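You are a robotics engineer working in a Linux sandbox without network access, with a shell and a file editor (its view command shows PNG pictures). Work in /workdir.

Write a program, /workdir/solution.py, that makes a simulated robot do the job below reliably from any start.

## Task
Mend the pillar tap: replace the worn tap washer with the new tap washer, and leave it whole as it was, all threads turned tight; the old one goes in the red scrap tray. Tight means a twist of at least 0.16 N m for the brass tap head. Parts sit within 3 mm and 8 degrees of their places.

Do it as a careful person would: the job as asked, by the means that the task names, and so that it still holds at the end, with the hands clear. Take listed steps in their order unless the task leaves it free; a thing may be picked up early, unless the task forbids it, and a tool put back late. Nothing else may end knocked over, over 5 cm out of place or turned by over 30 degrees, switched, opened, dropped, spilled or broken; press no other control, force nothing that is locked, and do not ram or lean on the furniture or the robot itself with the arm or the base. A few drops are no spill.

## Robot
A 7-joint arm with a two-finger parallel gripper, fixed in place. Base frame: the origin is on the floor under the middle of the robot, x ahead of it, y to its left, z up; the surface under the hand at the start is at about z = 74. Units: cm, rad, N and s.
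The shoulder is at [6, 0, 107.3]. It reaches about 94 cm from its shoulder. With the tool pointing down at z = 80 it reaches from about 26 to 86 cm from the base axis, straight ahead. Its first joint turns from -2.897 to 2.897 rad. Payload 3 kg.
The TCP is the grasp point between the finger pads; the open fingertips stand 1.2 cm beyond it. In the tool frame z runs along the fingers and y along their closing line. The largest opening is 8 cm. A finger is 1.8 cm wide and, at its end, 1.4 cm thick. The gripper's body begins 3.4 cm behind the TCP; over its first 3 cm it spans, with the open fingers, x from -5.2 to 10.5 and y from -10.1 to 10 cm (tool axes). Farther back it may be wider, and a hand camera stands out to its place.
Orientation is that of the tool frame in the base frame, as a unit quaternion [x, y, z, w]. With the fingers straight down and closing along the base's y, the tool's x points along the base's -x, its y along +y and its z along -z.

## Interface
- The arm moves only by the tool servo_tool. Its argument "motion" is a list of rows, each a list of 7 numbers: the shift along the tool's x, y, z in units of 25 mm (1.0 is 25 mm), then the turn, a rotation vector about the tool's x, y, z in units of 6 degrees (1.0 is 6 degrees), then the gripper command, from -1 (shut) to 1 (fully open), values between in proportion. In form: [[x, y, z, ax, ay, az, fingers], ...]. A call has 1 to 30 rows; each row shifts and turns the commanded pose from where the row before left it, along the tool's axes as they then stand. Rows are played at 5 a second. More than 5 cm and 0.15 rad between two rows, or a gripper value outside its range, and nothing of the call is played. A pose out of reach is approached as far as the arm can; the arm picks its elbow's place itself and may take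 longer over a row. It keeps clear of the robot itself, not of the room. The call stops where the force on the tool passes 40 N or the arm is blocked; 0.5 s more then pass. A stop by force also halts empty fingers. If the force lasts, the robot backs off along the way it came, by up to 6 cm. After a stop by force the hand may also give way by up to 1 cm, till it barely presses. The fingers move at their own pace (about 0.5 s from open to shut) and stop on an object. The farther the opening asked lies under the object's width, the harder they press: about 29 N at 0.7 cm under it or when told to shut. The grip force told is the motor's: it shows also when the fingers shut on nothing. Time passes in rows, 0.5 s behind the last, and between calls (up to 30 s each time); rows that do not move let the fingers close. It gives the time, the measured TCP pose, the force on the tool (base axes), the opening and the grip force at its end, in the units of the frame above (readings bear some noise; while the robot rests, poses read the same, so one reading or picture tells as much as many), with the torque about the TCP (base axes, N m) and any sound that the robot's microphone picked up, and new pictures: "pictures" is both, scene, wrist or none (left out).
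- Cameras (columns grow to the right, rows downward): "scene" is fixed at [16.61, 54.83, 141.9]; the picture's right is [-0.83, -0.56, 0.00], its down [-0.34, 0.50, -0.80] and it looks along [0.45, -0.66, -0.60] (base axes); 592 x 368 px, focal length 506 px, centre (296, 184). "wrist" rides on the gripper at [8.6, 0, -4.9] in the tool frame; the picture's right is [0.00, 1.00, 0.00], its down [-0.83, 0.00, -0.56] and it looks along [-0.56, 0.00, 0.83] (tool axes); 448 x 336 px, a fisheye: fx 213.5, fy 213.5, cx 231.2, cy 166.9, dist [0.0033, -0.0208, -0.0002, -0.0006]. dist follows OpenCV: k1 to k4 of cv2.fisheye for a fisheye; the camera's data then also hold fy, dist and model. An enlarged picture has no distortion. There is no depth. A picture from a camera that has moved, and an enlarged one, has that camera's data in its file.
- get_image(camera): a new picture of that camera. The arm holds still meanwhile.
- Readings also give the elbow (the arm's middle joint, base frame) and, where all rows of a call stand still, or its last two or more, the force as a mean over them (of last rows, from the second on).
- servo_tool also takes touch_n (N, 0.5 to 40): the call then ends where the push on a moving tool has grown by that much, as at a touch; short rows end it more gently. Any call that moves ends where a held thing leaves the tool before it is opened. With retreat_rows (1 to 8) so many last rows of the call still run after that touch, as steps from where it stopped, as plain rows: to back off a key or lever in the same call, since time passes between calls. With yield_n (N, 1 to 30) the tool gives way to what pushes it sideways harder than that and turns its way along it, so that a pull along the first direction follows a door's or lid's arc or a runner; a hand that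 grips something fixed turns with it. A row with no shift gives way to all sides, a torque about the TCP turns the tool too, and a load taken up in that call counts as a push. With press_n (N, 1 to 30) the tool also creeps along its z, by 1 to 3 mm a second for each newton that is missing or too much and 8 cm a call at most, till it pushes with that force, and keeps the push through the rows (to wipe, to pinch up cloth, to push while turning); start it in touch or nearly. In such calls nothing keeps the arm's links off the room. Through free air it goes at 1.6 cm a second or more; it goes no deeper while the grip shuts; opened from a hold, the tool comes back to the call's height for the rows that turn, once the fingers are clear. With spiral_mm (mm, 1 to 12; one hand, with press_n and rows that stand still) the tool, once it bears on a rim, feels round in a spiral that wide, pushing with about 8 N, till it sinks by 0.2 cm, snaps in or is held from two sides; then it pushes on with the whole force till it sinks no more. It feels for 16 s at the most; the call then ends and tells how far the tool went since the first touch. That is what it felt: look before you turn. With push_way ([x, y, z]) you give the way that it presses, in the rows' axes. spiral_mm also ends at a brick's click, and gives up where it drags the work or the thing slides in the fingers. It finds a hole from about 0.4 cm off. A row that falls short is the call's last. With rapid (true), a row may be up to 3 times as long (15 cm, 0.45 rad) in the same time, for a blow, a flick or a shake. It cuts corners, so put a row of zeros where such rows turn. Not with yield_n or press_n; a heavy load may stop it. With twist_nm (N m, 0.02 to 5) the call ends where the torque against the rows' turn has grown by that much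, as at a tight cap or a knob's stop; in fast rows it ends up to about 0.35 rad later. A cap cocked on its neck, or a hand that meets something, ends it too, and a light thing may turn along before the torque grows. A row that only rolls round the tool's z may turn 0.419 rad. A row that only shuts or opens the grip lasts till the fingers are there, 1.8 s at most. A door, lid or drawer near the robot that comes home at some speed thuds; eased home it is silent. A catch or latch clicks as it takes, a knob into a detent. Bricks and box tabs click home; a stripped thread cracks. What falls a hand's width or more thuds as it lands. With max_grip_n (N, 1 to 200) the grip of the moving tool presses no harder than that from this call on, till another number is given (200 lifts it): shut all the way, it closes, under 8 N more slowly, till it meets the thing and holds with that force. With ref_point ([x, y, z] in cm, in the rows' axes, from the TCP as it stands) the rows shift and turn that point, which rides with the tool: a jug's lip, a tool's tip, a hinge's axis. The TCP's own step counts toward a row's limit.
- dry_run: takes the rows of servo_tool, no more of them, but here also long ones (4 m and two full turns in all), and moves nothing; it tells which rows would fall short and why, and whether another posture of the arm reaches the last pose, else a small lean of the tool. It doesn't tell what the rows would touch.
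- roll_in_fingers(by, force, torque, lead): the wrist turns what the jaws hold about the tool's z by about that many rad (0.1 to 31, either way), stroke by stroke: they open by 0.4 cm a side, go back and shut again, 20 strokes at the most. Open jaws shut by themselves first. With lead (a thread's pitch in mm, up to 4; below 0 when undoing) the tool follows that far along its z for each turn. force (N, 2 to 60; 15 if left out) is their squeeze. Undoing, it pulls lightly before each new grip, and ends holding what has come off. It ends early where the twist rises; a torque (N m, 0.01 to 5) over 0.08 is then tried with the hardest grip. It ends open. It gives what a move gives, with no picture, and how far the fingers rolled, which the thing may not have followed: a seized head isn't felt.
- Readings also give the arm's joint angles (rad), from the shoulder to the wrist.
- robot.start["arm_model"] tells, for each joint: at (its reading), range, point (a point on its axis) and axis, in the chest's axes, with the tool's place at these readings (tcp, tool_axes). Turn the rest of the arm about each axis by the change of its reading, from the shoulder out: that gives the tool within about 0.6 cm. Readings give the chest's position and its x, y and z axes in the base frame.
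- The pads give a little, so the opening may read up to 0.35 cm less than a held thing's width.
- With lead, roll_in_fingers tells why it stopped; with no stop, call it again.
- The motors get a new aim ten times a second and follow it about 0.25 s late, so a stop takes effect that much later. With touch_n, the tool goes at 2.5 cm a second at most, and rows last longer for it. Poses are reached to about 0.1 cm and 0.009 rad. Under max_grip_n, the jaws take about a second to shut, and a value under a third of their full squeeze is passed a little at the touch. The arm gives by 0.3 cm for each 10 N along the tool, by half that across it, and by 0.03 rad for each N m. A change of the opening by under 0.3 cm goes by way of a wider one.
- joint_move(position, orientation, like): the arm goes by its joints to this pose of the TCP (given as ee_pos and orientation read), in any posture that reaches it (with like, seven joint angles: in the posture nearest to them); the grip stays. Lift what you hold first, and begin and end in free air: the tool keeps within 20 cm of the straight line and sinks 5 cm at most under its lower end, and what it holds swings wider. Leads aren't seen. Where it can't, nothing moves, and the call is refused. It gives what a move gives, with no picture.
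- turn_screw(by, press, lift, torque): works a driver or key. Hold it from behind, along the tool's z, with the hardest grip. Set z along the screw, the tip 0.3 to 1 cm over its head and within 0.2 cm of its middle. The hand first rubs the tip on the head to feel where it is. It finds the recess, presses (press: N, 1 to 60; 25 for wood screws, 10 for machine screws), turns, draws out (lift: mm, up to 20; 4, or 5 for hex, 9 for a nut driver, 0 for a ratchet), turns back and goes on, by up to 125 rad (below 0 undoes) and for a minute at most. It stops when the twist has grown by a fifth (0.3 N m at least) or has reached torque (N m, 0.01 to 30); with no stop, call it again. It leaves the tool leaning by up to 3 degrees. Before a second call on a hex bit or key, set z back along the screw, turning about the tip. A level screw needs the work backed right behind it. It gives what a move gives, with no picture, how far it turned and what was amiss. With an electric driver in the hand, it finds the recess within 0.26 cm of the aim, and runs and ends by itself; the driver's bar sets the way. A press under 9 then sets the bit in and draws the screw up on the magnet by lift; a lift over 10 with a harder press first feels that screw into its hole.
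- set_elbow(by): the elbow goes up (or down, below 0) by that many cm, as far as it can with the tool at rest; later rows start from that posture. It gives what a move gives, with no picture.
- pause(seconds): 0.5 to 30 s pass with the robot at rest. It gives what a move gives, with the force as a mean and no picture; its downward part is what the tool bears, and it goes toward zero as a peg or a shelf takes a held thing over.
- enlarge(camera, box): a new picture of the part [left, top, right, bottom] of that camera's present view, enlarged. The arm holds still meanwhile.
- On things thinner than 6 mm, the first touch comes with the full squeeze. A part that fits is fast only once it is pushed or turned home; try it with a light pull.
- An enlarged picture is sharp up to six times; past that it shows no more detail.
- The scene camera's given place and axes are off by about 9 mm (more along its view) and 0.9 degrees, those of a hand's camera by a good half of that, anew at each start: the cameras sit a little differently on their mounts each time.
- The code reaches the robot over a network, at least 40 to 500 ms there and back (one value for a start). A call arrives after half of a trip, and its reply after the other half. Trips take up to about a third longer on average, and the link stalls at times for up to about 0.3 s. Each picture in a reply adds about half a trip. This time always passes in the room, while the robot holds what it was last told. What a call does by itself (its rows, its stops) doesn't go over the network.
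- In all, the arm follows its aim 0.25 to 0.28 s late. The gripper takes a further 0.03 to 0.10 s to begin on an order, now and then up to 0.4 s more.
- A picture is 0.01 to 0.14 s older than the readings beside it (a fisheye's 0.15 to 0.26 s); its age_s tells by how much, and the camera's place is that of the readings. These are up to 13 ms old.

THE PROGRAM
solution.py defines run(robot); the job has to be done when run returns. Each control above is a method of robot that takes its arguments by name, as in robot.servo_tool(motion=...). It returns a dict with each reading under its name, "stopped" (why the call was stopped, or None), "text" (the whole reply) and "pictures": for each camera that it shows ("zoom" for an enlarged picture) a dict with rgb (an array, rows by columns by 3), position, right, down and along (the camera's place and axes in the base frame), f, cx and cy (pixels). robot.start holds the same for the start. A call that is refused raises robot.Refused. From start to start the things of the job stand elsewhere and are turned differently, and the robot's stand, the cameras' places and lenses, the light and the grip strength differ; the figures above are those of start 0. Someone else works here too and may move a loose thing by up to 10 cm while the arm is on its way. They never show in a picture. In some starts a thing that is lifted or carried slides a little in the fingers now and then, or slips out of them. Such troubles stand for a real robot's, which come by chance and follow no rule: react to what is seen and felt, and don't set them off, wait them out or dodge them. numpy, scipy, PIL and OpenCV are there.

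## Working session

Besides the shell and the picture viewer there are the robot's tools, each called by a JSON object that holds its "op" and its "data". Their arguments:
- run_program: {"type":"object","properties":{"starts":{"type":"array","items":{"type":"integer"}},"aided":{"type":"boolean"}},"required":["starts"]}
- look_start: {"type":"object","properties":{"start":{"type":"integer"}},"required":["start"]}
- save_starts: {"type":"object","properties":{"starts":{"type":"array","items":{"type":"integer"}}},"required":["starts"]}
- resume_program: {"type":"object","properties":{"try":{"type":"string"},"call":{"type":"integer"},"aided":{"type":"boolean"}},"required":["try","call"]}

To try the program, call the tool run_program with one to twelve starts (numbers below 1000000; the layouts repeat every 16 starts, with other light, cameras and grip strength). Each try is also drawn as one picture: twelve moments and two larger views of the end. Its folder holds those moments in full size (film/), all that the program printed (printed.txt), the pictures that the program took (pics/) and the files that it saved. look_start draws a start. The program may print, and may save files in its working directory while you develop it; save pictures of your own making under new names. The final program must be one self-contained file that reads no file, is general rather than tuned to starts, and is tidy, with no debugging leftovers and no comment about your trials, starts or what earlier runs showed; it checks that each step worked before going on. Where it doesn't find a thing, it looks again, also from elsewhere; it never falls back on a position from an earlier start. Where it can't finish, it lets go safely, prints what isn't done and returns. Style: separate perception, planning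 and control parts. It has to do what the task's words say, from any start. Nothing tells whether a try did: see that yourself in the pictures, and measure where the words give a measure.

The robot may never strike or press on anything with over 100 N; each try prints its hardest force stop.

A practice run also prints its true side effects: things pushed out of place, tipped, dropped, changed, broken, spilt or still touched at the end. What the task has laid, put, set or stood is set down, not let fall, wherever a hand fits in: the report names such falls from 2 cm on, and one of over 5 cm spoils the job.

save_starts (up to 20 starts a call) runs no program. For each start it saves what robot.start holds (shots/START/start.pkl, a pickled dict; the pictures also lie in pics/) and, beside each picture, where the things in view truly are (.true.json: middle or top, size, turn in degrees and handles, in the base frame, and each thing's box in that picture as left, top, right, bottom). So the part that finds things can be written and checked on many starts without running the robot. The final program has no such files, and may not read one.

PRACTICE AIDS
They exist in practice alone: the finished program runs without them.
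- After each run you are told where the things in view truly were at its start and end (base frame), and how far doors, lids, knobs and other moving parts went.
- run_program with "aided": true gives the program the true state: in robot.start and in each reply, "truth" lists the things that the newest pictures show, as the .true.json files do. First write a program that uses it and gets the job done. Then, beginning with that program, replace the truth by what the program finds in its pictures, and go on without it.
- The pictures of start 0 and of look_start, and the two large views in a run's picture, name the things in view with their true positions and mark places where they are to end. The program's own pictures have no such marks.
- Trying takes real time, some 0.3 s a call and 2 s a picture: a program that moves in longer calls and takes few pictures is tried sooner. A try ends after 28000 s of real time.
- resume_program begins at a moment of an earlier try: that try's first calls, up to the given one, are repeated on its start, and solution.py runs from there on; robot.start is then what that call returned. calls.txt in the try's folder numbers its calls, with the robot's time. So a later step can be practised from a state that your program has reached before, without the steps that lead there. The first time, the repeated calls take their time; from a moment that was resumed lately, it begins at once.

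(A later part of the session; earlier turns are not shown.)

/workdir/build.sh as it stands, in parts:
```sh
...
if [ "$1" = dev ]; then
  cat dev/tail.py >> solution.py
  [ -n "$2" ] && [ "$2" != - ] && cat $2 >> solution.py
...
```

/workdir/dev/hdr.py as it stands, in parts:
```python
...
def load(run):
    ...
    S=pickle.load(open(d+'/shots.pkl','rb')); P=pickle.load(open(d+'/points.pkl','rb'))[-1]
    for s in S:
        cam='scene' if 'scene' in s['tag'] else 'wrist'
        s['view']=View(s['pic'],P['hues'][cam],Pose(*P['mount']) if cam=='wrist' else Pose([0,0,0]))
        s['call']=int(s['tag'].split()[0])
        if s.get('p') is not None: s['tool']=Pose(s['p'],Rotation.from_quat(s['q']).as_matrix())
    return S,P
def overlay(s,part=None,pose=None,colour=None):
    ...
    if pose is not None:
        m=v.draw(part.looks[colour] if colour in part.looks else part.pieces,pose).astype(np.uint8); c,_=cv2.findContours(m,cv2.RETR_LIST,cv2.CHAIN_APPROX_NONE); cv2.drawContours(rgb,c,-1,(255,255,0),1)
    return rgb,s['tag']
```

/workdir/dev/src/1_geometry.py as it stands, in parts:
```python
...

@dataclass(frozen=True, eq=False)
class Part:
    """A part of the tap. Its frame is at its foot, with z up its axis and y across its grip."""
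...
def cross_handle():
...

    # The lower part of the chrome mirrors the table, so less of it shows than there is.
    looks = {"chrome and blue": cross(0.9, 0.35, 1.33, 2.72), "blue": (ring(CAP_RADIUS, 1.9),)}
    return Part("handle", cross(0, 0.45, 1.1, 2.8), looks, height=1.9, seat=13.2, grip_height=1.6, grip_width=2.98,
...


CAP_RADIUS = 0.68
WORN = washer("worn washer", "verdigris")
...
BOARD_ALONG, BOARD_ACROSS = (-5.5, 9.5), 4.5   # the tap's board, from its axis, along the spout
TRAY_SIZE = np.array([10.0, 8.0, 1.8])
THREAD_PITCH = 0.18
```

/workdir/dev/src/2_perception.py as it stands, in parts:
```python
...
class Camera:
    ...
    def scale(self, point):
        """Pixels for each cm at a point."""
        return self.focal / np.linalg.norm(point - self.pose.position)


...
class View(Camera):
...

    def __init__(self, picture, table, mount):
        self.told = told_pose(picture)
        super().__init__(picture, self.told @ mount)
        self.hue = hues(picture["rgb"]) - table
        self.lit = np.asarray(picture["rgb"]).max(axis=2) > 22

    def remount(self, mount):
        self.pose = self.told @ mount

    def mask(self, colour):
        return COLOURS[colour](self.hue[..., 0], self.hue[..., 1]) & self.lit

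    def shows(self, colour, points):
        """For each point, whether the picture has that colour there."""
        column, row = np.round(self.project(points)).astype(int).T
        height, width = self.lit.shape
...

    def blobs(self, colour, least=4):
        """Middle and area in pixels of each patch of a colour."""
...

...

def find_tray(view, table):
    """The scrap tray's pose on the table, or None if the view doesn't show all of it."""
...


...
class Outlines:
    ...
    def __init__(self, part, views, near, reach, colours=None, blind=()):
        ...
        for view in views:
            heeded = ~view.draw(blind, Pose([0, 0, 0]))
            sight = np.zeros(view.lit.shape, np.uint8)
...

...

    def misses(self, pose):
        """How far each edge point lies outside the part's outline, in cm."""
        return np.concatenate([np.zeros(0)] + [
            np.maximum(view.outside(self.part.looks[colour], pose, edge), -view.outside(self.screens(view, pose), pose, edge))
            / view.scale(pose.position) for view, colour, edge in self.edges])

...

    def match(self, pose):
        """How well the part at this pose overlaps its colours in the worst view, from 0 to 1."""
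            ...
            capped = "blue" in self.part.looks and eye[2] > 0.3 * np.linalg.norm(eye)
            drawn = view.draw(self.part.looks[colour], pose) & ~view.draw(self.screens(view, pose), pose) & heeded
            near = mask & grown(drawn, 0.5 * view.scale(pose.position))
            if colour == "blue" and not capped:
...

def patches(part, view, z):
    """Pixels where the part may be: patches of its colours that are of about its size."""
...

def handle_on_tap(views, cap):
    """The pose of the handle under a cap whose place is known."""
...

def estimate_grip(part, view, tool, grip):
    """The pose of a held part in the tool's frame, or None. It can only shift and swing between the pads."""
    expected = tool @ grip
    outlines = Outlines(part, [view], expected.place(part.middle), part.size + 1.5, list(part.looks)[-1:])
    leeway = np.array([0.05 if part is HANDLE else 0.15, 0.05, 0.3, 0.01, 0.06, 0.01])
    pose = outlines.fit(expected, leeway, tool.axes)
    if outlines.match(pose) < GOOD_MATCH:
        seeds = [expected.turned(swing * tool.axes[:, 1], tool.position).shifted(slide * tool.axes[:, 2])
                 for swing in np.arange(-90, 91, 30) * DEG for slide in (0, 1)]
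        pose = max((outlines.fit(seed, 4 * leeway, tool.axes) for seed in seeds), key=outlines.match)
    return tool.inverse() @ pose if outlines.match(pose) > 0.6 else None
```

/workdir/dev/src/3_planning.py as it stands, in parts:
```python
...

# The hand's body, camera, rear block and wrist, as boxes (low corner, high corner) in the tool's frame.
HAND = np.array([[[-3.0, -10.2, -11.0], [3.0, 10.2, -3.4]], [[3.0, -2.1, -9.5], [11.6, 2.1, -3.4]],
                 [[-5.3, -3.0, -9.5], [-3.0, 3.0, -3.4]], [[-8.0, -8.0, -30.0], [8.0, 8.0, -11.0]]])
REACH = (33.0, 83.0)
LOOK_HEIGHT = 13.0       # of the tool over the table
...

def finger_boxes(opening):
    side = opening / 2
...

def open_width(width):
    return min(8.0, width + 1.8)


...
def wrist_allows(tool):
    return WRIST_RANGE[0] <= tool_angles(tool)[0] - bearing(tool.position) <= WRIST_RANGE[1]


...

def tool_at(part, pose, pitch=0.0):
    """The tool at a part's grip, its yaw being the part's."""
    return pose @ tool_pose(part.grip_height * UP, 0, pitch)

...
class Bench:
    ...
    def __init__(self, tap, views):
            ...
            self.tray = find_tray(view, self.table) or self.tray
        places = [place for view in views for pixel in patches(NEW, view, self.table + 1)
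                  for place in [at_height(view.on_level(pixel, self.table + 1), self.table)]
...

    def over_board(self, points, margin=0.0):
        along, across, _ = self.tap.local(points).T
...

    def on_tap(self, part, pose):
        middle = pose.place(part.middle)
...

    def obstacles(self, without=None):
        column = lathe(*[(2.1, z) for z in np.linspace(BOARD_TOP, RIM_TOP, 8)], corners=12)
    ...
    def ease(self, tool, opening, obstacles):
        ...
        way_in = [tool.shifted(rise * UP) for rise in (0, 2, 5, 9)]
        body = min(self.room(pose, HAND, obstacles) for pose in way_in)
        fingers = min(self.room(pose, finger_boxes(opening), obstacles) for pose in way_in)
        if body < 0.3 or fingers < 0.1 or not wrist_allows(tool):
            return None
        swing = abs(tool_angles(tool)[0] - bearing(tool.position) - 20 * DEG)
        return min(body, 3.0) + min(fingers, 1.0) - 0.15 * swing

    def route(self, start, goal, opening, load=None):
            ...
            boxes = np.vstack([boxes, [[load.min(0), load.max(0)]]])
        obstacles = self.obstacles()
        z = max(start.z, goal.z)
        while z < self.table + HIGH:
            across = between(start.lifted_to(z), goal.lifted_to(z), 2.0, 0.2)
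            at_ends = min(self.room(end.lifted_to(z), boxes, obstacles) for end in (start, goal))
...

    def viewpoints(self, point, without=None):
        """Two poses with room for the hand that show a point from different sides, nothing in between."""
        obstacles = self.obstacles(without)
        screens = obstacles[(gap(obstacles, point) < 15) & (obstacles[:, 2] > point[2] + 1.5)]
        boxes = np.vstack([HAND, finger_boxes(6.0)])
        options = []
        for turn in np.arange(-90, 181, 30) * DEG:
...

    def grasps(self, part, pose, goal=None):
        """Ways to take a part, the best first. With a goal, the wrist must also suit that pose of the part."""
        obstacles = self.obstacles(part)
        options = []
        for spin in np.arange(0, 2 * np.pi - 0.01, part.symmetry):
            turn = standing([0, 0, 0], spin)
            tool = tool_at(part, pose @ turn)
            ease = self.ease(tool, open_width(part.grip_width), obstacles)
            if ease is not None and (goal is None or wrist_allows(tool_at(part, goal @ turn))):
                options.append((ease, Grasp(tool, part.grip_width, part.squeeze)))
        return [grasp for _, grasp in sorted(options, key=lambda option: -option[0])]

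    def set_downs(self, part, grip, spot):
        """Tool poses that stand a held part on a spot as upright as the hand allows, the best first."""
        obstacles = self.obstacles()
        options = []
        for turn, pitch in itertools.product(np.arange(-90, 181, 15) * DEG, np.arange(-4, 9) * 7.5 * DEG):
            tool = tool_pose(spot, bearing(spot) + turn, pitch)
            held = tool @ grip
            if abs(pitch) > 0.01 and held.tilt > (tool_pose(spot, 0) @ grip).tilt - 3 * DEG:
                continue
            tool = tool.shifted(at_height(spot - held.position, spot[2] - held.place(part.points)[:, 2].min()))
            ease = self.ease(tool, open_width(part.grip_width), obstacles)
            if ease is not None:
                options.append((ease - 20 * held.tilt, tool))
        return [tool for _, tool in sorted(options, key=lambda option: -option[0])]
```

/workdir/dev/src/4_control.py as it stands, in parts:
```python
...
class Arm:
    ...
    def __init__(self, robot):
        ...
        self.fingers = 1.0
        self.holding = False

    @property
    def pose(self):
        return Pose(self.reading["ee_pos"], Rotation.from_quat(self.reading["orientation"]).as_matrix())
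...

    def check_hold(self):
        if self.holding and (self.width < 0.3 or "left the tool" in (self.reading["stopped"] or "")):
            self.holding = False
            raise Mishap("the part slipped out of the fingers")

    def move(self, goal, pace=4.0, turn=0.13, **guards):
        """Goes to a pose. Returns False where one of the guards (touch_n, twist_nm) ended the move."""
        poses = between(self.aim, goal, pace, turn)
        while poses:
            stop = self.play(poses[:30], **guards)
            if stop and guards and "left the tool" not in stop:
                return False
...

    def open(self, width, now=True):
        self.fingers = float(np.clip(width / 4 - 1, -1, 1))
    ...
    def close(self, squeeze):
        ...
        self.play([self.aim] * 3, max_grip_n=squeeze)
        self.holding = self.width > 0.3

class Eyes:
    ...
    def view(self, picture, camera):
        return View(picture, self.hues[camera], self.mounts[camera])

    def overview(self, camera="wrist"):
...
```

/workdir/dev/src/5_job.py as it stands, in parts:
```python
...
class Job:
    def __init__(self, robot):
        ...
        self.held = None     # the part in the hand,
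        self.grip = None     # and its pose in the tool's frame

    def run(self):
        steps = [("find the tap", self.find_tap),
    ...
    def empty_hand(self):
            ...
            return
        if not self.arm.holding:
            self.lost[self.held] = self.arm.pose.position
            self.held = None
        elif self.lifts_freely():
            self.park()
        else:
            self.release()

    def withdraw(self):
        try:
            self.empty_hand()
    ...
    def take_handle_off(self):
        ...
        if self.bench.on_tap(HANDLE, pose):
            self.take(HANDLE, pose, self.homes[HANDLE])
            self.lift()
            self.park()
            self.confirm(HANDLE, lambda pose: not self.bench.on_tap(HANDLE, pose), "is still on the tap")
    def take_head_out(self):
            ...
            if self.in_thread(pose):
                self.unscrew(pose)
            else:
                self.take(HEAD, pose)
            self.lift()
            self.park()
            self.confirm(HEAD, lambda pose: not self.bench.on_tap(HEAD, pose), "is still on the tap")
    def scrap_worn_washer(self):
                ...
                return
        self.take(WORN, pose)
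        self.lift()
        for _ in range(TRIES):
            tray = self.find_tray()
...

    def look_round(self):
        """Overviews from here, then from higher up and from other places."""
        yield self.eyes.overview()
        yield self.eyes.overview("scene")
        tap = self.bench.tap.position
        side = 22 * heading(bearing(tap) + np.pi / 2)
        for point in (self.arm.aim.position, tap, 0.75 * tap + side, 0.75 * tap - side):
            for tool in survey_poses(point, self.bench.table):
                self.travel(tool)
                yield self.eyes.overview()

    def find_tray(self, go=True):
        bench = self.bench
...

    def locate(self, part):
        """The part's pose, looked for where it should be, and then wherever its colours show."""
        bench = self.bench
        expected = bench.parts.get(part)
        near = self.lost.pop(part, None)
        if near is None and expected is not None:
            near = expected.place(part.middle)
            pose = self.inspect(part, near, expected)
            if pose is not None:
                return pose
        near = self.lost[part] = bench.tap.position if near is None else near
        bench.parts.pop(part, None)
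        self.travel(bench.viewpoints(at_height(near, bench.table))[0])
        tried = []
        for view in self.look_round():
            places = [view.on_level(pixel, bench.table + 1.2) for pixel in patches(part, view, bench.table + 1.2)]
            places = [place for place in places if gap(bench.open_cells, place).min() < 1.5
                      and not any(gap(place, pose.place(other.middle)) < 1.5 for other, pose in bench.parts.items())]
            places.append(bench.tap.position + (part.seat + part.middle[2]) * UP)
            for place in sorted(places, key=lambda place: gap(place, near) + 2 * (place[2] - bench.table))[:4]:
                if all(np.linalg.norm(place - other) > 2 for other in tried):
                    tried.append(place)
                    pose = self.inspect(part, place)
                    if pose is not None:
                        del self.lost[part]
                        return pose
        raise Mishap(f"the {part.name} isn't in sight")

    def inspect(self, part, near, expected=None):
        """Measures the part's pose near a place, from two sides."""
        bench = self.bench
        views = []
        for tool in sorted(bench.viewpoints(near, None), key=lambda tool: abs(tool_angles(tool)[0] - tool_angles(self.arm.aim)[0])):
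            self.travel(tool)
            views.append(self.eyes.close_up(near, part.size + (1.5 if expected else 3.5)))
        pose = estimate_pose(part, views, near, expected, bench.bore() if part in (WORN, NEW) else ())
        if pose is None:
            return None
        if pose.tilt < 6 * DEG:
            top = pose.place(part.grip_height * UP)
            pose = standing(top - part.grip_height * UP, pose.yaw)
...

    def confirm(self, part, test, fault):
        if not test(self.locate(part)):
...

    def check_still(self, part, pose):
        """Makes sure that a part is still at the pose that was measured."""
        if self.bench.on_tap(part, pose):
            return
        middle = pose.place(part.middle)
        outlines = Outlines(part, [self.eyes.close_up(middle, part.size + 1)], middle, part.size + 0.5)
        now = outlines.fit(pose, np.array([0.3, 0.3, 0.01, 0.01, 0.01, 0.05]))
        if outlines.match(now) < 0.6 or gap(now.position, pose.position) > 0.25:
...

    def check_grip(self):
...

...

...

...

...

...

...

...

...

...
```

View /workdir/tmp/m.png

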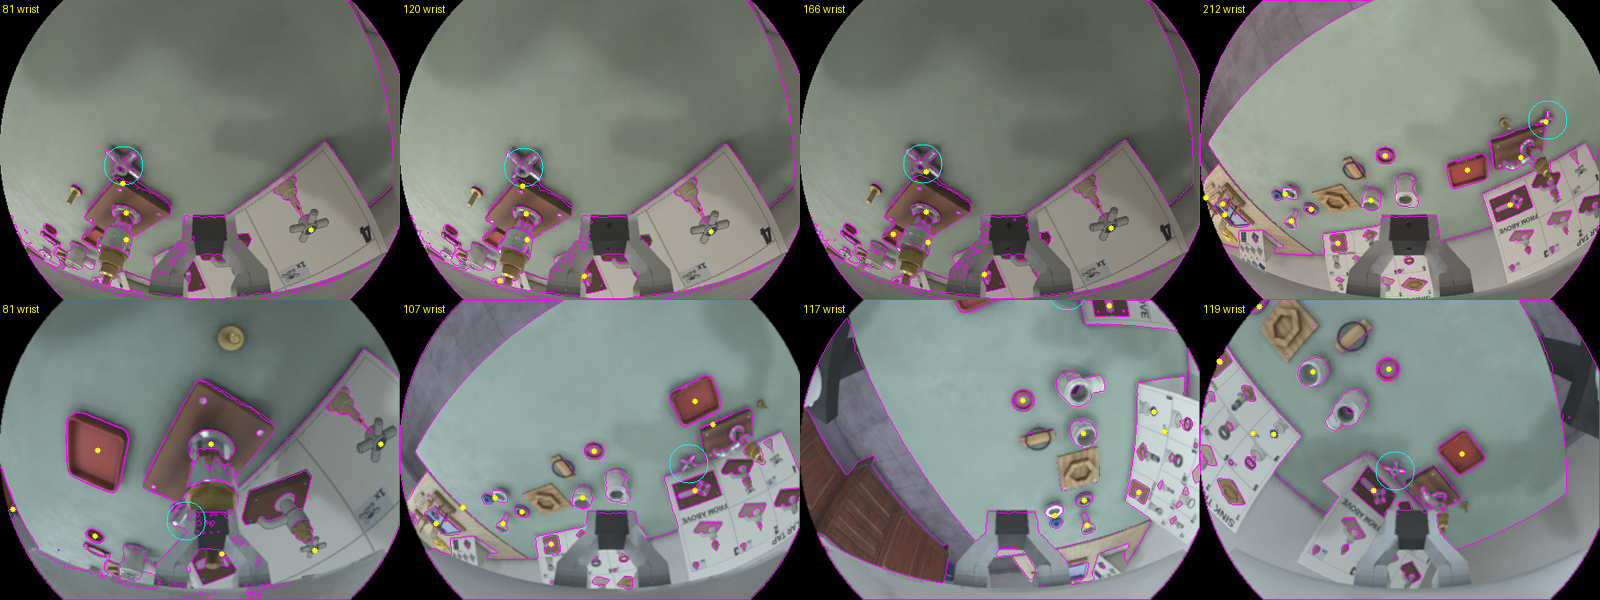

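```bash
cd /workdir && cp -r dev/src dev/src_v1 && python - <<'P'
import sys; sys.path.insert(0,'dev')
from ed import *
# ---------------- geometry
cut('@dataclass(frozen=True, eq=False)\nclass Part','CAP_RADIUS = 0.68','''def solid(box):
    """The corners of a box that is given by its low and its high corner."""
    return lattice(*np.transpose(box))


@dataclass(frozen=True, eq=False)
class Rod:
    """A round piece of a part that the pads can pinch from any side."""
    points: np.ndarray   # places for the pads on its axis
    width: float


@dataclass(frozen=True, eq=False)
class Part:
    """A part of the tap. Its frame is at its foot, with z up its axis and y across its proper grip."""
    name: str
    pieces: tuple        # convex pieces, by their corners
    looks: dict          # colour: the pieces that show in it
    height: float
    seat: float          # height of its foot over the table, in the whole tap
    grip_height: float
    grip_width: float
    squeeze: float
    rods: tuple
    symmetry: float      # the turn after which it is the same again
    fallen: float        # its tilt when it has fallen over
    steady: float        # let go at less than this tilt, it comes to stand upright
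    sole: tuple = ()     # pieces of another colour, which hide the rest from below
    upended: dict = None  # its looks when upside down, if they differ

    @property
    def points(self):
        return np.vstack(self.pieces)

    @property
    def skin(self):
        """Its corners, and points between them."""
        return np.vstack([piece + share * (np.roll(piece, len(piece) // 2, axis=0) - piece)
                          for piece in self.pieces for share in (0, 0.15, 0.3, 0.5)])

    @property
    def middle(self):
        return 0.5 * self.height * UP

    @property
    def size(self):
        return np.linalg.norm(self.points - self.middle, axis=1).max()

    def showing(self, colour, pose):
        return (self.upended if self.upended and pose.tilt > np.pi / 2 else self.looks)[colour]

    def heights(self, pose):
        return pose.place(self.points)[:, 2]


def washer(name, colour):
    rubber = lathe((1.11, 0), (1.11, 0.3))
    metal = (lathe((1.155, 0.3), (1.155, 0.6)), lathe((0.41, 0.6), (0.41, 3.28), (0.29, 3.4)))
    return Part(name, (rubber, *metal), {colour: metal}, height=3.4, seat=7.2,
                grip_height=3.3, grip_width=0.8, squeeze=20, rods=(Rod(np.outer([2.0, 2.4, 2.8], UP), 0.8),),
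                symmetry=15 * DEG, fallen=105 * DEG, steady=22 * DEG, sole=(rubber,))


def tap_head():
    pieces = (lathe((1.2, 0), (1.2, 0.7)), lathe((1.89, 0.7), (1.89, 1.1)),
              lathe((1.74, 1.1), (1.74, 2.72), corners=6), lathe((1.09, 2.72), (1.09, 4.03), (0.81, 4.35)),
              lathe((0.42, 4.35), (0.42, 6.08), (0.3, 6.2)))
    return Part("tap head", pieces, {"brass": pieces}, height=6.2, seat=8.0,
                grip_height=3.15, grip_width=2.98, squeeze=60, rods=(Rod(np.outer([3.75, 4.05, 4.35], UP), 2.15),),
                symmetry=60 * DEG, fallen=103 * DEG, steady=15 * DEG)


def cross_handle():
    def cross(hub, radius, level, reach):
        arm = lathe((radius - 0.11, -reach), (radius, 0.12 - reach), (radius, reach - 0.12), (radius - 0.11, reach),
                    corners=12)[:, [2, 0, 1]]
        return (lathe(*hub), *(standing(level * UP, yaw * DEG).place(arm) for yaw in (45, 135)))

    # Whichever half of the chrome faces down mirrors the table, so less of it shows than there is.
    crown, cap = [(0.97, 1.69), (0.76, 1.9)], (lathe((CAP_RADIUS, 1.85), (CAP_RADIUS, 1.92)),)
    looks = {"chrome": cross([(0.97, 0.9), *crown], 0.35, 1.33, 2.72), "blue": cap}
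    upended = {"chrome": cross([(0.85, 0), (0.97, 0.15), (0.97, 0.6)], 0.35, 0.87, 2.72), "blue": cap}
    arms = tuple(Rod(np.outer([2.1, 2.45, 2.8], heading(yaw * DEG)) + 1.1 * UP, 0.9) for yaw in (45, 135, 225, 315))
    return Part("handle", cross([(0.97, 0), *crown], 0.45, 1.1, 2.8), looks, height=1.9, seat=13.2,
                grip_height=1.6, grip_width=2.98, squeeze=60, rods=arms,
                symmetry=90 * DEG, fallen=180 * DEG, steady=75 * DEG, upended=upended)


''')
rep('''THREAD_PITCH = 0.18
''','''THREAD_PITCH = 0.18

# The hand's body, rear block, camera and wrist, as boxes in the tool's frame.
HAND = np.array([[[-3.2, -10.2, -11.0], [3.2, 10.2, -3.4]], [[-5.2, -3.0, -11.0], [-3.2, 3.0, -4.4]],
                 [[3.2, -2.3, -11.0], [8.6, 2.3, -4.3]], [[8.6, -2.3, -11.0], [10.7, 2.3, -5.8]],
                 [[-5.5, -5.5, -16.0], [5.5, 5.5, -11.0]], [[-8.0, -8.0, -28.0], [8.0, 8.0, -16.0]]])


def finger_boxes(widest, narrowest=None):
    """The fingers at one opening, or the room that they sweep between two."""
    inner, outer = (widest if narrowest is None else narrowest) / 2, widest / 2
    boxes = np.array([[[-0.9, inner, -1.2], [0.9, outer + 1.4, 1.2]], [[-1.1, inner, -3.4], [1.1, outer + 2.6, -1.2]]])
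    return np.vstack([boxes, np.sort(boxes * [1, -1, 1], axis=1)])
''')
cut("# The hand's body, camera, rear block and wrist, as boxes (low","REACH = (","")
cut("def finger_boxes(opening):","def open_width","")
# ---------------- perception
rep('"chrome and blue"','"chrome"',0)
rep('''    def __init__(self, picture, table, mount):
        self.told = told_pose(picture)
        super().__init__(picture, self.told @ mount)
        self.hue = hues(picture["rgb"]) - table
        self.lit = np.asarray(picture["rgb"]).max(axis=2) > 22
''','''    def __init__(self, picture, table, mount):
        self.told = told_pose(picture)
        super().__init__(picture, self.told @ mount)
        self.hue = hues(picture["rgb"]) - table
        self.lit = np.asarray(picture["rgb"]).max(axis=2) > 22
        self.hand = np.zeros_like(self.lit)

    def mark_hand(self, tool, opening):
        palm = lattice([-3.2, 3.2], np.linspace(-10, 10, 9), [-3.4, -6.0])
        self.hand = self.draw([palm, *map(solid, finger_boxes(opening))], tool)

    def heeded(self, blind):
        """The pixels that show neither the hand nor these pieces."""
        return ~grown(self.hand | self.draw(blind, Pose([0, 0, 0])), 2)
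''')
rep('''        return self.focal / np.linalg.norm(point - self.pose.position)''','''        return self.focal / np.linalg.norm(point - self.pose.position, axis=-1)''')
rep("heeded = ~view.draw(blind, Pose([0, 0, 0]))","heeded = view.heeded(blind)")
rep("np.maximum(view.outside(self.part.looks[colour], pose, edge), -view.outside(self.screens(view, pose), pose, edge))\n            / view","np.maximum(view.outside(self.part.showing(colour, pose), pose, edge),\n                       -view.outside(self.screens(view, pose), pose, edge)) / view")
rep('''            drawn = view.draw(self.part.looks[colour], pose) & ~view.draw(self.screens(view, pose), pose) & heeded
''','''            drawn = self.draw(view, colour, pose) & heeded
''')
rep('''    def misses(self, pose):
        """How far each edge''','''    def draw(self, view, colour, pose):
        return view.draw(self.part.showing(colour, pose), pose) & ~view.draw(self.screens(view, pose), pose)

    def misses(self, pose):
        """How far each edge''')
rep('''    def match(self, pose):''','''    def scan(self, seed):
        """Slides the part level from a seed to where it covers its colours best; the score and that pose."""
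        steps = np.arange(-55, 56) * 0.125
        shifts = lattice(steps, steps, [0]).reshape(len(steps), len(steps), 3)
        scores = np.where(gap(shifts, 0) < 3.0, 0.0, -np.inf)
        for view, colour, mask, heeded in self.masks:
            if colour != "blue":
                pixels = view.project(seed.place(self.part.middle) + shifts).astype(np.float32)
                seen, drawn = (cv2.remap(image.astype(np.float32), pixels, None, cv2.INTER_NEAREST)
                               for image in ((mask - 0.5) * heeded, self.draw(view, colour, seed)))
                pattern = 2 * drawn - grown(drawn > 0, 3)
                scores += cv2.filter2D(seen, -1, pattern / max(1, np.abs(pattern).sum()), borderType=cv2.BORDER_CONSTANT)
        return scores.max(), seed.shifted(shifts.reshape(-1, 3)[scores.argmax()])

    def match(self, pose):''')
cut('def patches(part, view, z):','def handle_on_tap','''def likely_places(part, view, z, allowed, blind):
    """Allowed places on a level where the part's colour gathers, the likeliest first."""
    mask = view.mask(next(iter(part.looks))) & view.heeded(blind)
    mask = cv2.morphologyEx(mask.astype(np.uint8), cv2.MORPH_OPEN, np.ones((2, 2)))
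    places = view.on_level(np.argwhere(mask)[:, ::-1], z)
    places = places[allowed(places)]
    found = []
    while len(places) and len(found) < 4:
        some = places[::1 + len(places) // 300]
        areas = (gap(some[:, None], places) < part.size) @ view.scale(places) ** -2.0
        if areas.max() < 1.5:
            break
        found.append(places[gap(places, some[areas.argmax()]) < part.size + 1].mean(0))
        places = places[gap(places, found[-1]) > part.size + 1]
    return found


def resting_poses(part, place):
    """The part over a place, upright and fallen, in all its turns."""
    for tilt in (0, part.fallen):
        for yaw in np.arange(0, (part.symmetry if abs(np.sin(tilt)) < 0.1 else 2 * np.pi) - 0.01, 15 * DEG):
            axes = rotation(yaw * UP) @ rotation([0, tilt, 0])
            pose = Pose(place - axes @ part.middle, axes)
            yield pose.shifted((place[2] - part.heights(pose).min()) * UP)


def track_pose(part, views, expected, blind):
    """The part's pose near the one that is expected, or None."""
    outlines = Outlines(part, views, expected.place(part.middle), part.size + 0.7, blind=blind)
    leeway = FREE * [1, 1, 1, 0.03, 0.03, 1] if part.sole else FREE    # a stem's tip tells little of a tilt
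    pose = max((outlines.fit(expected, leeway, softness=softness) for softness in (FINE, COARSE)), key=outlines.match)
    return pose if outlines.match(pose) > GOOD_MATCH + 0.05 else None


def search_pose(part, views, places, blind):
    """The pose of a part that rests near one of these places in any way, or None."""
    outlines = Outlines(part, views, places[0] + UP, part.size + 4, blind=blind)
    scans = [outlines.scan(seed) for place in places for seed in resting_poses(part, place)]
    best, pose = GOOD_MATCH, None
    for _, seed in sorted(scans, key=lambda scan: -scan[0])[:4]:
        outlines = Outlines(part, views, seed.place(part.middle), part.size + 0.7, blind=blind)
        for softness in (FINE, COARSE):
            fitted = outlines.fit(seed, FREE, softness=softness)
            best, pose = max((best, pose), (outlines.match(fitted), fitted), key=lambda pair: pair[0])
    return pose


''')
cut('def estimate_grip(',None,'''def estimate_grip(part, view, tool, grip):
    """The pose of a held part in the tool's frame. It can only slide and swing between the pads."""
    expected = tool @ grip
    outlines = Outlines(part, [view], expected.place(part.middle), part.size + 2, list(part.looks)[-1:])
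    slid = max((outlines.fit(expected.shifted(-drop * UP), np.array([0.002, 0.002, 0.5, 1e-4, 1e-4, 1e-4]), softness=FINE)
                for drop in (0, 0.5, 1, 1.5)), key=outlines.match)
    if outlines.match(slid) > 0.85:
        return tool.inverse() @ slid
    seeds = [slid.turned(swing * tool.axes[:, 1], tool.position) for swing in np.arange(-90, 91, 15) * DEG]
    swung = max((outlines.fit(seed, np.array([0.05, 0.01, 0.5, 1e-3, 0.2, 1e-3]), tool.axes) for seed in seeds),
                key=outlines.match)
    if outlines.match(swung) > max(GOOD_MATCH, outlines.match(slid) + 0.1):
        return tool.inverse() @ swung
    return tool.inverse() @ slid if outlines.match(slid) > 0.65 else grip
''')
P
sed -n '/^def box_distance/,/^class Bench/p' dev/src/3_planning.py | head -5
```

```text
def box_distance(boxes, points):
    if not len(points):
        return np.inf
    outside = np.maximum(np.maximum(boxes[:, :1] - points, points - boxes[:, 1:]), 0)
    return np.sqrt((outside ** 2).sum(2).min())
```

```bash
cd /workdir && python - <<'P'
import sys; sys.path.insert(0,'dev')
from ed import *
rep('''TRAY_SIZE = np''','''TAP_BODY = (lathe((2.4, BOARD_TOP), (2.4, 2.3), (1.5, 3.0)), lathe((1.5, 3.0), (2.1, 4.5), (2.1, RIM_TOP)),
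            lattice([2.0, 5.0, 9.3], [-0.9, 0.9], [6.0, 9.7]))
TRAY_SIZE = np''')
rep('''def open_width(width):
    return min(8.0, width + 1.8)
''','''def open_width(width):
    return min(8.0, width + 1.4)
''')
rep('''    return WRIST_RANGE[0] <= tool_angles(tool)[0] - bearing(tool.position) <= WRIST_RANGE[1]
''','''    way = bearing(tool.position)
    return WRIST_RANGE[0] <= tool_angles(tool)[0] - way <= WRIST_RANGE[1] and tool.axes[:, 2] @ heading(way) < 0.45
''')
rep('''@dataclass
class Grasp:''','''def best_pitch(part, grip):
    """How far from steady a held part can be put on a table (under 1: it stands), and the tool's pitch for that."""
    options = [(9.0, 0.0)]
    for pitch in np.arange(-50, 81, 2.5) * DEG:
        tool = tool_pose([0, 0, 0], 0, pitch)
        held = tool @ grip
        ground = part.heights(held).min()
        if lowest_corner(HAND, tool) > ground + 0.5 and lowest_corner(finger_boxes(2.0), tool) > ground - 0.2:
            fault = held.tilt / part.steady if held.tilt < part.steady else 2 + abs(held.tilt - part.fallen)
            options.append((fault, pitch))
    return min(options)


@dataclass
class Grasp:''')
cut('''        places = [place for view in views for pixel in patches(NEW''','    def over_board','''        self.spares = [at_height(place, self.table) for view in views
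                       for place in likely_places(NEW, view, self.table + 1, self.near_tap, self.screens(NEW))
                       if view.shows("table", place - UP + ring(3.0)).mean() > 0.6]
        if self.spares:
            self.parts[NEW] = standing(max(self.spares, key=lambda place: (gap(self.spares, place) < 2).sum()))
        self.map_clutter(views)

    def map_clutter(self, views):
        """Takes whatever else covers the table to rise steeply behind its near edge, as a leaflet does."""
        cells = np.array([self.tap.position + ring(radius, corners=240) for radius in np.arange(1.0, 55.0)])
        flat = cells.reshape(-1, 3)
        known = self.over_board(flat, 1.5) | self.over_tray(flat, 2.0)
        if NEW in self.parts:
            known |= gap(flat, self.parts[NEW].position) < 3
        self.covered = ~(bare_table(views, flat) | known).reshape(cells.shape[:2])
        depth = np.zeros(self.covered.shape)
        for index in range(1, len(depth)):
            depth[index] = (depth[index - 1] + 1) * self.covered[index]
        self.clutter = (cells + np.minimum(1.9 * depth - 1, 27)[..., None] * UP)[self.covered]

    def near_tap(self, points):
        return gap(points, self.tap.position) < 35

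    def is_open(self, points):
        """For each point, whether no stranger stood there at first."""
        rings, spokes = self.covered.shape
        offset = (points - self.tap.position).T
        radius = np.hypot(*offset[:2]).round().astype(int)
        spoke = np.round(bearing(offset) * spokes / (2 * np.pi)).astype(int) % spokes
        free = ~self.covered[np.minimum(radius, rings - 1), spoke] & (radius < rings)
        return np.any([free] + [gap(points, spare) < 2.5 for spare in self.spares], axis=0)

''')
cut('    def on_tap(self, part, pose):','    def obstacles','''    def in_tap(self, point):
        return gap(point, self.tap.position) < 3 and point[2] > self.table + 6.5

    def on_tap(self, part, pose):
        return self.in_tap(pose.place(part.middle))

    def grounds(self, part, point):
        """The places at or under a point on which a part may rest."""
        if self.in_tap(point):
            return [self.tap.position + (part.seat + rise) * UP for rise in (0, 0.8, 1.7)]
        heights = [TRAY_FLOOR if self.over_tray(point) else 0] + [BOARD_TOP] * int(self.over_board(point, 2.0))
        return [at_height(point, self.table + height) for height in heights]

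    def screens(self, part, point=None):
        """Convex pieces that may hide a part or be taken for it. In the tap, the wall mirrors the washers."""
        if point is not None and self.in_tap(point):
            return [self.tap.place(lathe((1.45, WORN.seat), (1.45, RIM_TOP)))] if part.sole else []
        others = [pose.place(piece) for other, pose in self.parts.items() if other is not part for piece in other.pieces]
        return [self.tap.place(piece) for piece in TAP_BODY] + others

''')
rep('''        swing = abs(tool_angles(tool)[0] - bearing(tool.position) - 20 * DEG)
        return min(body, 3.0) + min(fingers, 1.0) - 0.15 * swing
''','''        yaw, pitch, _ = tool_angles(tool)
        turn = yaw - bearing(tool.position)     # a leaning hand is easiest across the line of the arm
        strain = 0.15 * abs(turn - 20 * DEG) + abs(pitch) * (0.5 + abs(turn - 90 * DEG))
        return min(body, 3.0) + 2 * min(fingers, 1.0) - strain
''')
rep('''        body = min(self.room(pose, HAND, obstacles) for pose in way_in)
        fingers = min(self.room(pose, finger_boxes(opening), obstacles) for pose in way_in)
        if body < 0.3 or fingers < 0.1 or not wrist_allows(tool):
            return None
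''','''        if not wrist_allows(tool) or lowest_corner(HAND, tool) < self.table + 0.25:
            return None
        near = obstacles[gap(obstacles, tool.position) < 30]
        points = np.vstack([pose.local(near) for pose in way_in])
        body, fingers = box_distance(HAND, points), box_distance(finger_boxes(opening), points)
        if body < 0.3 or fingers < 0.1:
            return None
''')
rep('''    def viewpoints(self, point, without=None):''','''    def viewpoints(self, point):''')
rep('''        obstacles = self.obstacles(without)
        screens = obstacles[(gap(obstacles, point) < 15) & (obstacles[:, 2] > point[2] + 1.5)]
        boxes = np.vstack([HAND, finger_boxes(6.0)])
''','''        obstacles = self.obstacles()
        screens = obstacles[(gap(obstacles, point) < 15) & (obstacles[:, 2] > point[2] + 1.5)]
        boxes = np.vstack([HAND, finger_boxes(8.0, 0.0)])
''')
cut('    def grasps(self, part, pose, goal=None):',None,'''    def grasps(self, part, pose, goal=None):
        """The proper grips of an upright part, the best first. The wrist must also suit the part's goal."""
        obstacles = self.obstacles(part)
        options = []
        for spin in np.arange(0, 2 * np.pi - 0.01, part.symmetry):
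            turn = standing([0, 0, 0], spin)
            tool = tool_at(part, pose @ turn)
            ease = self.ease(tool, open_width(part.grip_width), obstacles) if pose.tilt < 15 * DEG else None
            if ease is not None and (goal is None or wrist_allows(tool_at(part, goal @ turn))):
                options.append((ease, Grasp(tool, part.grip_width, part.squeeze)))
        return best_first(options)

    def pinches(self, part, pose):
        """Other grips, for a part that has fallen or stands in a corner; first those that let it be stood up."""
        obstacles = self.obstacles(part)
        skin = pose.place(part.skin)
        options = []
        for rod in part.rods:
            points = pose.place(rod.points)
            along = points[-1] - points[0]
            step = np.pi if gap(along, 0) > 0.3 * np.linalg.norm(along) else 30 * DEG
            fingers = finger_boxes(open_width(rod.width), rod.width + 0.4)
            for point, yaw, pitch in itertools.product(points, bearing(along) + np.arange(0, 2 * np.pi - 0.01, step),
                                                       np.array([-34, -25, -15, 0, 15, 30, 40, 50]) * DEG):
                tool = tool_pose(point, yaw, pitch)
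                tool = tool.shifted(max(0, skin[:, 2].min() + 0.15 - lowest_corner(fingers, tool)) * UP)
                if box_distance(np.vstack([HAND, fingers]), tool.local(skin)) < 0.12:
                    continue
                ease = self.ease(tool, open_width(rod.width), obstacles)
                if ease is not None:
                    fault, _ = best_pitch(part, tool.inverse() @ pose)
                    options.append((ease - 5 * min(fault, 2) - 0.3 * gap(point, points[0]), Grasp(tool, rod.width, part.squeeze)))
        return best_first(options)

    def set_downs(self, part, grip, width, spot):
        """Tool poses that stand a held part on a spot, the best first.

        A part that can't be stood from this grip is laid across the line of the arm, where the next grip can.
        """
        obstacles = self.obstacles()
        fault, pitch = best_pitch(part, grip)
        options = []
        for turn in (np.arange(-90, 181, 15) if fault < 1 else np.array([75, 90, 105])) * DEG:
            tool = tool_pose(spot, bearing(spot) + turn, pitch)
            held = tool @ grip
            tool = tool.shifted(at_height(spot - held.place(part.middle), spot[2] - part.heights(held).min()))
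            ease = self.ease(tool, open_width(width), obstacles)
            if ease is not None:
                options.append((ease, tool))
        return best_first(options)
''')
rep('''def best_pitch(part, grip):''','''def best_first(options):
    return [option for _, option in sorted(options, key=lambda pair: -pair[0])]


def best_pitch(part, grip):''')
rep('''def tool_at(part, pose, pitch=0.0):
    """The tool at a part's grip, its yaw being the part's."""
    return pose @ tool_pose(part.grip_height * UP, 0, pitch)''','''def tool_at(part, pose):
    """The tool at a part's proper grip, its yaw being the part's."""
    return pose @ tool_pose(part.grip_height * UP, 0)''')
rep("while len(places) and len(found) < 4:","while len(places) and len(found) < 8:")
# ---------------- control
rep('''        self.holding = False

    @property
    def pose''','''        self.holding = 0.0       # the width of what is held

    @property
    def pose''')
cut('    def check_hold(self):','    def move(','''    def check_hold(self):
        if not self.holding:
            return
        if self.width < 0.3 or "left the tool" in (self.reading["stopped"] or ""):
            self.holding = 0.0
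            raise Mishap("the part slipped out of the fingers")
        if abs(self.width - self.holding) > 0.25:
            self.holding = self.width
            raise Mishap("the part slid in the fingers")

''')
rep('''        self.holding = False
        if now:
            self.play([self.aim])
''','''        self.holding = 0.0
        self.play([self.aim])
''')
rep("def open(self, width, now=True):","def open(self, width):")
rep("self.holding = self.width > 0.3","self.holding = self.width if self.width > 0.3 else 0.0")
rep('''        return View(picture, self.hues[camera], self.mounts[camera])
''','''        view = View(picture, self.hues[camera], self.mounts[camera])
        if camera == "wrist":
            view.mark_hand(self.arm.pose, self.arm.width)
        return view
''')
# ---------------- job
rep('''        self.grip = None     # and its pose in the tool's frame
''','''        self.grip = None     # and its pose in the tool's frame
        self.foiled = []     # tool poses at which a grip has failed
''')
cut('        if not self.arm.holding:\n            self.lost','    def withdraw','''        if not self.arm.holding:
            self.lost[self.held] = self.arm.pose.position
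            self.held = None
        elif not self.bench.on_tap(self.held, self.arm.pose @ self.grip) or self.lifts_freely():
            self.lift()
            self.park()
        else:
            self.release()

''')
rep('''            self.take(HANDLE, pose, self.homes[HANDLE])
            self.lift()
''','''            self.pick_up(HANDLE, pose)
''')
rep('''                self.unscrew(pose)
            else:
                self.take(HEAD, pose)
            self.lift()
''','''                self.unscrew(pose)
                self.lift()
            else:
                self.pick_up(HEAD, pose)
''')
rep('''        self.take(WORN, pose)
        self.lift()
''','''        self.pick_up(WORN, pose)
''')
cut('    def look_round(self):','    def find_tray','''    def look_round(self):
        """Overviews from here, then from higher up and from other places."""
        yield self.eyes.overview()
        tap = self.bench.tap.position
        side = 22 * heading(bearing(tap) + np.pi / 2)
        for point in (self.arm.aim.position, tap, 0.75 * tap + side, 0.75 * tap - side):
            for tool in survey_poses(point, self.bench.table):
                self.travel(tool)
                yield self.eyes.overview()
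        yield self.eyes.overview("scene")

''')
cut('    def locate(self, part):','    def confirm','''    def locate(self, part):
        """The part's pose, looked for where it should be, and then wherever its colour shows."""
        bench = self.bench
        if part in bench.parts and part not in self.lost:
            near = bench.parts[part].place(part.middle)
            if self.inspect(part, near, bench.parts[part]):
                return bench.parts[part]
            self.lost[part] = near
        near = self.lost.setdefault(part, bench.tap.position)
        bench.parts[part] = standing(bench.tap.position + (part.seat + 1) * UP)    # where it would be most in the way
        tap_top = bench.tap.position + (part.seat + part.middle[2]) * UP
        self.view_from(bench.viewpoints(at_height(near, bench.table))[0])
        tried = []
        for view in self.look_round():
            places = likely_places(part, view, bench.table + 1.2, bench.is_open, bench.screens(part))
            for place in sorted(places, key=lambda place: gap(place, near))[:3] + [tap_top]:
                if all(np.linalg.norm(place - other) > 2 for other in tried):
                    tried.append(place)
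                    if self.inspect(part, place):
                        del self.lost[part]
                        return bench.parts[part]
        raise Mishap(f"the {part.name} isn't in sight")

    def view_from(self, tool):
        self.travel(tool)
        if self.held is None and self.arm.fingers < 1:
            self.arm.open(8.0)

    def inspect(self, part, near, expected=None):
        """Measures the part's pose near a place, from two sides. Returns whether it is there."""
        bench = self.bench
        yaw = tool_angles(self.arm.aim)[0]
        views = []
        for tool in sorted(bench.viewpoints(near), key=lambda tool: abs(tool_angles(tool)[0] - yaw)):
            self.view_from(tool)
            views.append(self.eyes.close_up(near, part.size + (1.5 if expected else 3.5)))
        blind = bench.screens(part, near)
        pose = expected and track_pose(part, views, expected, blind) or search_pose(part, views, bench.grounds(part, near), blind)
        if pose is None:
            return False
        if pose.tilt < (15 if part.sole and bench.on_tap(part, pose) else 6) * DEG:
            pose = standing(pose.place(part.grip_height * UP) - part.grip_height * UP, pose.yaw)
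            pose = nearest_turn(part, pose, (expected or self.homes.get(part, pose)).yaw)
        bench.parts[part] = pose
        return True

''')
cut('    def check_still','    # ---- handling','''    def check_still(self, part, pose):
        """Makes sure that a part is still at the pose that was measured."""
        if self.bench.on_tap(part, pose):
            return
        middle = pose.place(part.middle)
        view = self.eyes.close_up(middle, part.size + 1)
        outlines = Outlines(part, [view], middle, part.size + 0.5, blind=self.bench.screens(part))
        now = outlines.fit(pose, np.array([0.1, 0.1, 0.01, 0.01, 0.01, 0.02]), softness=FINE)
        if outlines.match(now) < 0.5 or gap(now.position, pose.position) > 0.3:
            raise Mishap(f"the {part.name} has moved")

    def check_grip(self):
        """Looks how the held part sits in the fingers now."""
        part = self.held
        view = self.eyes.close_up((self.arm.pose @ self.grip).place(part.middle), part.size + 1.5)
        seen = estimate_grip(part, view, self.arm.pose, self.grip)
        if np.linalg.norm(seen.place(part.points) - self.grip.place(part.points), axis=1).max() > 0.25:
            self.grip = seen

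''')
cut('    def take(self, part, pose, goal=None):','    def shut_on','''    def pick_up(self, part, pose):
        """Lifts a part by whatever grip will do."""
        if not (self.take(part, pose, self.bench.grasps(part, pose)) or self.take(part, pose, self.bench.pinches(part, pose))):
            self.foiled = []
            raise Mishap(f"the hand doesn't fit round the {part.name}")

    def fetch(self, part, pose, goal=None):
        """Lifts a part by its proper grip; one that lies or is hemmed in is first stood in the open."""
        for _ in range(TRIES):
            if self.take(part, pose, self.bench.grasps(part, pose, goal)):
                return
            self.pick_up(part, pose)
            self.park()
            pose = self.locate(part)
        raise Mishap(f"the {part.name} can't be stood up")

    def take(self, part, pose, grasps):
        """Lifts a part by the first of these grips that the arm reaches, if there is one."""
        fresh = [grasp for grasp in grasps if not any(
            np.abs(tool.local(grasp.tool.place(3 * np.eye(3))) - 3 * np.eye(3)).max() < 0.25 for tool in self.foiled)]
        for grasp in fresh[:15]:
            if self.arm.reaches([grasp.tool.shifted(8 * UP), grasp.tool]):
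                self.grasp(part, pose, grasp)
                self.lift()
                return True
        return False

    def grasp(self, part, pose, grasp):
        arm, tool = self.arm, grasp.tool
        clear = part.heights(pose).max() + 0.8 - lowest_corner(finger_boxes(grasp.width), tool)
        self.travel(tool.shifted((clear + 1.5) * UP))
        arm.open(open_width(grasp.width))
        self.check_still(part, pose)
        arm.settle(tool.shifted(clear * UP))
        if arm.move(tool, pace=0.4, touch_n=5):
            arm.settle(tool)
        elif arm.pose.z > tool.z + 0.3:
            self.foiled.append(tool)
            arm.move(arm.aim.shifted(clear * UP), pace=1.0)
            raise Mishap(f"the fingers met something on their way to the {part.name}")
        self.check_still(part, pose)
        self.shut_on(part, pose, grasp)

''')
rep('''            arm.open(open_width(max(arm.width, grasp.width)))
''','''            self.foiled.append(grasp.tool)
            arm.open(open_width(max(arm.width, grasp.width)))
''')
rep("miss = grasp.tool.local(arm.pose.position) * [part is not HANDLE, 0, 1]","miss = grasp.tool.local(arm.pose.position) * [part is not HANDLE, 0, 1]    # the pads centre the part")
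cut('    def release(self):','    def offer','''    def release(self):
        arm, part = self.arm, self.held
        pose = self.bench.parts[part] = arm.pose @ self.grip
        self.held = None
        arm.open(open_width(arm.width))
        arm.move(arm.aim.lifted_to(max(arm.aim.z + 1, part.heights(pose).max() + 2.5)), pace=1.5)
        if pose.tilt > 6 * DEG:
            self.lost[part] = pose.place(part.middle)

    def park(self):
        """Puts the held part on a free spot of the table."""
        spots = self.bench.free_spots(self.arm.aim.position)
        while len(spots):
            spot = spots[0]
            if self.set_down(spot, lambda: self.is_bare(spot)):
                return
            spots = spots[gap(spots, spot) > 5]
        raise Mishap("the table has no free spot")

    def is_bare(self, spot):
        """Whether the hand's camera shows bare table round a spot, as far as it sees."""
        view = self.eyes.overview()
        points = spot + np.vstack([ring(2.0), ring(4.0)])
        hidden = ~view.heeded([(self.arm.pose @ self.grip).place(self.held.points)])
        return view.marked(view.mask("table") | hidden | ~view.lit, points, outside=True).mean() > 0.9

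    def set_down(self, spot, still_free):
        """Lowers the held part till it touches, and lets go. Returns False where the spot won't do."""
        arm, part = self.arm, self.held
        for looked in (False, True):
            tools = self.bench.set_downs(part, self.grip, arm.width, spot)[:4]
            tool = next((tool for tool in tools if arm.reaches([tool.shifted(8 * UP), tool])), None)
            if tool is None:
                return False
            self.travel(tool.shifted(7 * UP))
            if not looked:
                self.check_grip()
        if not still_free():
            return False
        arm.move(tool.shifted(2.5 * UP), pace=1.5)
        for _ in range(3):       # a touch that comes early must come again before it is believed
            if arm.move(tool.shifted(-1.0 * UP), pace=0.2, touch_n=2.5):
                raise Mishap(f"the {part.name} didn't come down on anything")
            if arm.pose.z < tool.z + 0.4:
                break
        self.release()
        return True

''')
cut('    def shows(self, colour, points):','    def blobs','''    def marked(self, mask, points, outside=False):
        """For each point, whether a mask of this picture is set there."""
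        column, row = np.round(self.project(points)).astype(int).T
        height, width = mask.shape
        inside = (column >= 0) & (column < width) & (row >= 0) & (row < height)
        return np.where(inside, mask[row.clip(0, height - 1), column.clip(0, width - 1)], outside)

    def shows(self, colour, points):
        return self.marked(self.mask(colour), points)

''')
s=open('dev/tail.py').read()
s=s.replace("wrap(globals(), 'estimate_pose', lambda r, t, part, *a: log(f'EST {part.name}","for _n in ('track_pose', 'search_pose'): wrap(globals(), _n, lambda r, t, part, *a, _n=_n: log(f'EST{_n[0]} {part.name}")
s=s.replace("LASTMATCH = [0]\nwrap(Outlines, 'match', lambda r, t, *a: LASTMATCH.__setitem__(0, r))","class LM(list):\n    def __getitem__(s, i): v = max(s, default=0); s.clear(); return v\nLASTMATCH = LM()\nwrap(Outlines, 'match', lambda r, t, *a: LASTMATCH.append(r))\n_still = Job.check_still\ndef still(job, *a):\n    try: _still(job, *a)\n    finally: m = LASTMATCH[0]; m and log(f'  still {m:.2f}')\nJob.check_still = still\n_grasp = Job.grasp\ndef grasp(job, part, pose, g):\n    if g.width != part.grip_width or g.tool.tilt < 3: log('PINCH', part.name, 'at', pose.local(g.tool.position), 'angles', tool_angles(g.tool) / DEG, 'then', np.array(best_pitch(part, g.tool.inverse() @ pose)) / [1, DEG])\n    _grasp(job, part, pose, g)\nJob.grasp = grasp")
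s=s.replace("cells=b.open_cells.astype(np.float16)","covered=b.covered, spares=b.spares")
s=s.replace("b.open_cells = s['cells'].astype(float);","b.spares = s.get('spares', []); b.covered = s['covered'] if 'covered' in s else cover(b, s);")
s=s.replace("class FRESH: pass","class FRESH: foiled = []; rethreads = 0\ndef cover(b, s):\n    c = np.zeros((54, 240), bool); o = s['clutter'].astype(float) - b.tap.position\n    c[np.hypot(o[:, 0], o[:, 1]).round().astype(int) - 1, np.round(np.arctan2(o[:, 1], o[:, 0]) * 240 / 2 / np.pi).astype(int) % 240] = True\n    return c")
s=s.replace("for k, v in vars(FRESH).items(): vars(job).setdefault(k, v)","for k, v in vars(FRESH).items():\n        if k[0] != '_': vars(job).setdefault(k, v)")
s=s.replace("a.holding = s['holding']","a.holding = s['holding'] and robot.start['width']")
open('dev/tail.py','w').write(s)
s=open('dev/hdr.py').read()
s=s.replace("    return S,P","    for s in S:\n        if 'tool' in s and 'scene' not in s['tag']: s['view'].mark_hand(s['tool'],s.get('w',0.0))\n    return S,P")
s=s.replace("part.looks[colour] if","part.showing(colour,pose) if")
s+='''def bench_of(P):
    b=Bench.__new__(Bench); N={p.name:p for p in NAMES}; Q=lambda p: None if p is None else Pose(*p)
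    b.tap=Q(P['tap']); b.table=b.tap.z; b.tray=Q(P['tray']); b.parts={N[k]:Q(v) for k,v in P['parts'].items()}; b.clutter=P['clutter'].astype(float); b.spares=P.get('spares',[])
    if 'covered' in P: b.covered=P['covered']
    else:
        c=np.zeros((54,240),bool); o=b.clutter-b.tap.position
        c[np.hypot(o[:,0],o[:,1]).round().astype(int)-1,np.round(np.arctan2(o[:,1],o[:,0])*240/2/np.pi).astype(int)%240]=True; b.covered=c
    return b
def outline(rgb,mask,col):
    c,_=cv2.findContours(mask.astype(np.uint8),cv2.RETR_LIST,cv2.CHAIN_APPROX_NONE); cv2.drawContours(rgb,c,-1,col,1); return rgb
'''
open('dev/hdr.py','w').write(s)
s=open('dev/tail.py').read()
s=s.replace("p=s.last['ee_pos'],","w=s.last['width'], p=s.last['ee_pos'],")
open('dev/tail.py','w').write(s)
P
cat > tmp/a.py <<'P'
exec(open('/workdir/dev/hdr.py').read())
import time
items=[]
for run,c1 in (('021_start4',87),('021_start8',0)):
    S,P=load(run); b=bench_of(P); t=S[-1]['K']['cross handle']; c=np.array(t['centre']); b.parts.pop(HANDLE,None)
    ws=[s for s in S if s['call']>78 and 'wrist' in s['tag']][:4]
    for s in ws[::3]:
        rgb,tag=overlay(s); v=s['view']; outline(rgb,v.heeded(b.screens(HANDLE)),(255,0,255))
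        pl=likely_places(HANDLE,v,75.2,b.is_open,b.screens(HANDLE)); print(run,c,np.array(pl)[:,:2].tolist() and np.array(pl)[:,:2].round(1).tolist())
        for p in pl: cv2.circle(rgb,v.project(p).round().astype(int).tolist(),3,(255,255,0),-1)
        items.append((rgb,tag))
S,P=load('021_start4'); b=bench_of(P); b.parts.pop(HANDLE,None); two=[s for s in S if s['call']<=87][-2:]
t0=time.time(); near=np.array([40.,55.,75.2]); views=[s['view'] for s in two]
GOOD_MATCH=0.3
pose=search_pose(HANDLE,views,b.grounds(HANDLE,near),b.screens(HANDLE,near)); print(time.time()-t0,pose.place(HANDLE.middle),pose.tilt/DEG,pose.yaw/DEG,Outlines(HANDLE,views,pose.place(HANDLE.middle),3.5,blind=b.screens(HANDLE)).match(pose))
for s in two:
    rgb,tag=overlay(s,HANDLE,pose,'chrome'); items.append((outline(rgb,s['view'].heeded(b.screens(HANDLE)),(0,255,255)),tag))
S,P=load('021_start7'); 
for s,w in ((S[-1],4.8),([s for s in S if s['call']==163][0],2.98)):
    s['view'].mark_hand(s['tool'],w); rgb,tag=overlay(s); items.append((outline(rgb,s['view'].heeded([]),(0,255,255)),tag))
grid(items,'tmp/m.png',4,400)
P
python tmp/a.py
```

```text
021_start4 [39.2 55.3 74.9] [[39.8, 55.6], [37.0, 78.7], [43.6, 72.8]]
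021_start4 [39.2 55.3 74.9] [[39.9, 55.2], [78.3, 34.6], [84.6, 25.0], [38.0, 89.9], [70.7, 27.8], [37.0, 83.6], [68.0, 54.7], [58.4, 40.1]]
021_start8 [64.5 42.7 74.9] [[46.0, 0.5], [46.5, 52.5]]
021_start8 [64.5 42.7 74.9] [[78.0, 31.1], [64.2, 42.4], [74.3, 24.3], [72.7, 40.3], [86.2, 21.7], [96.9, 27.8], [82.6, 18.1], [90.8, 33.8]]
2.425093650817871 [39.23 55.39 74.9 ] 178.0277910258418 175.861420875311 0.7449228269699432
```

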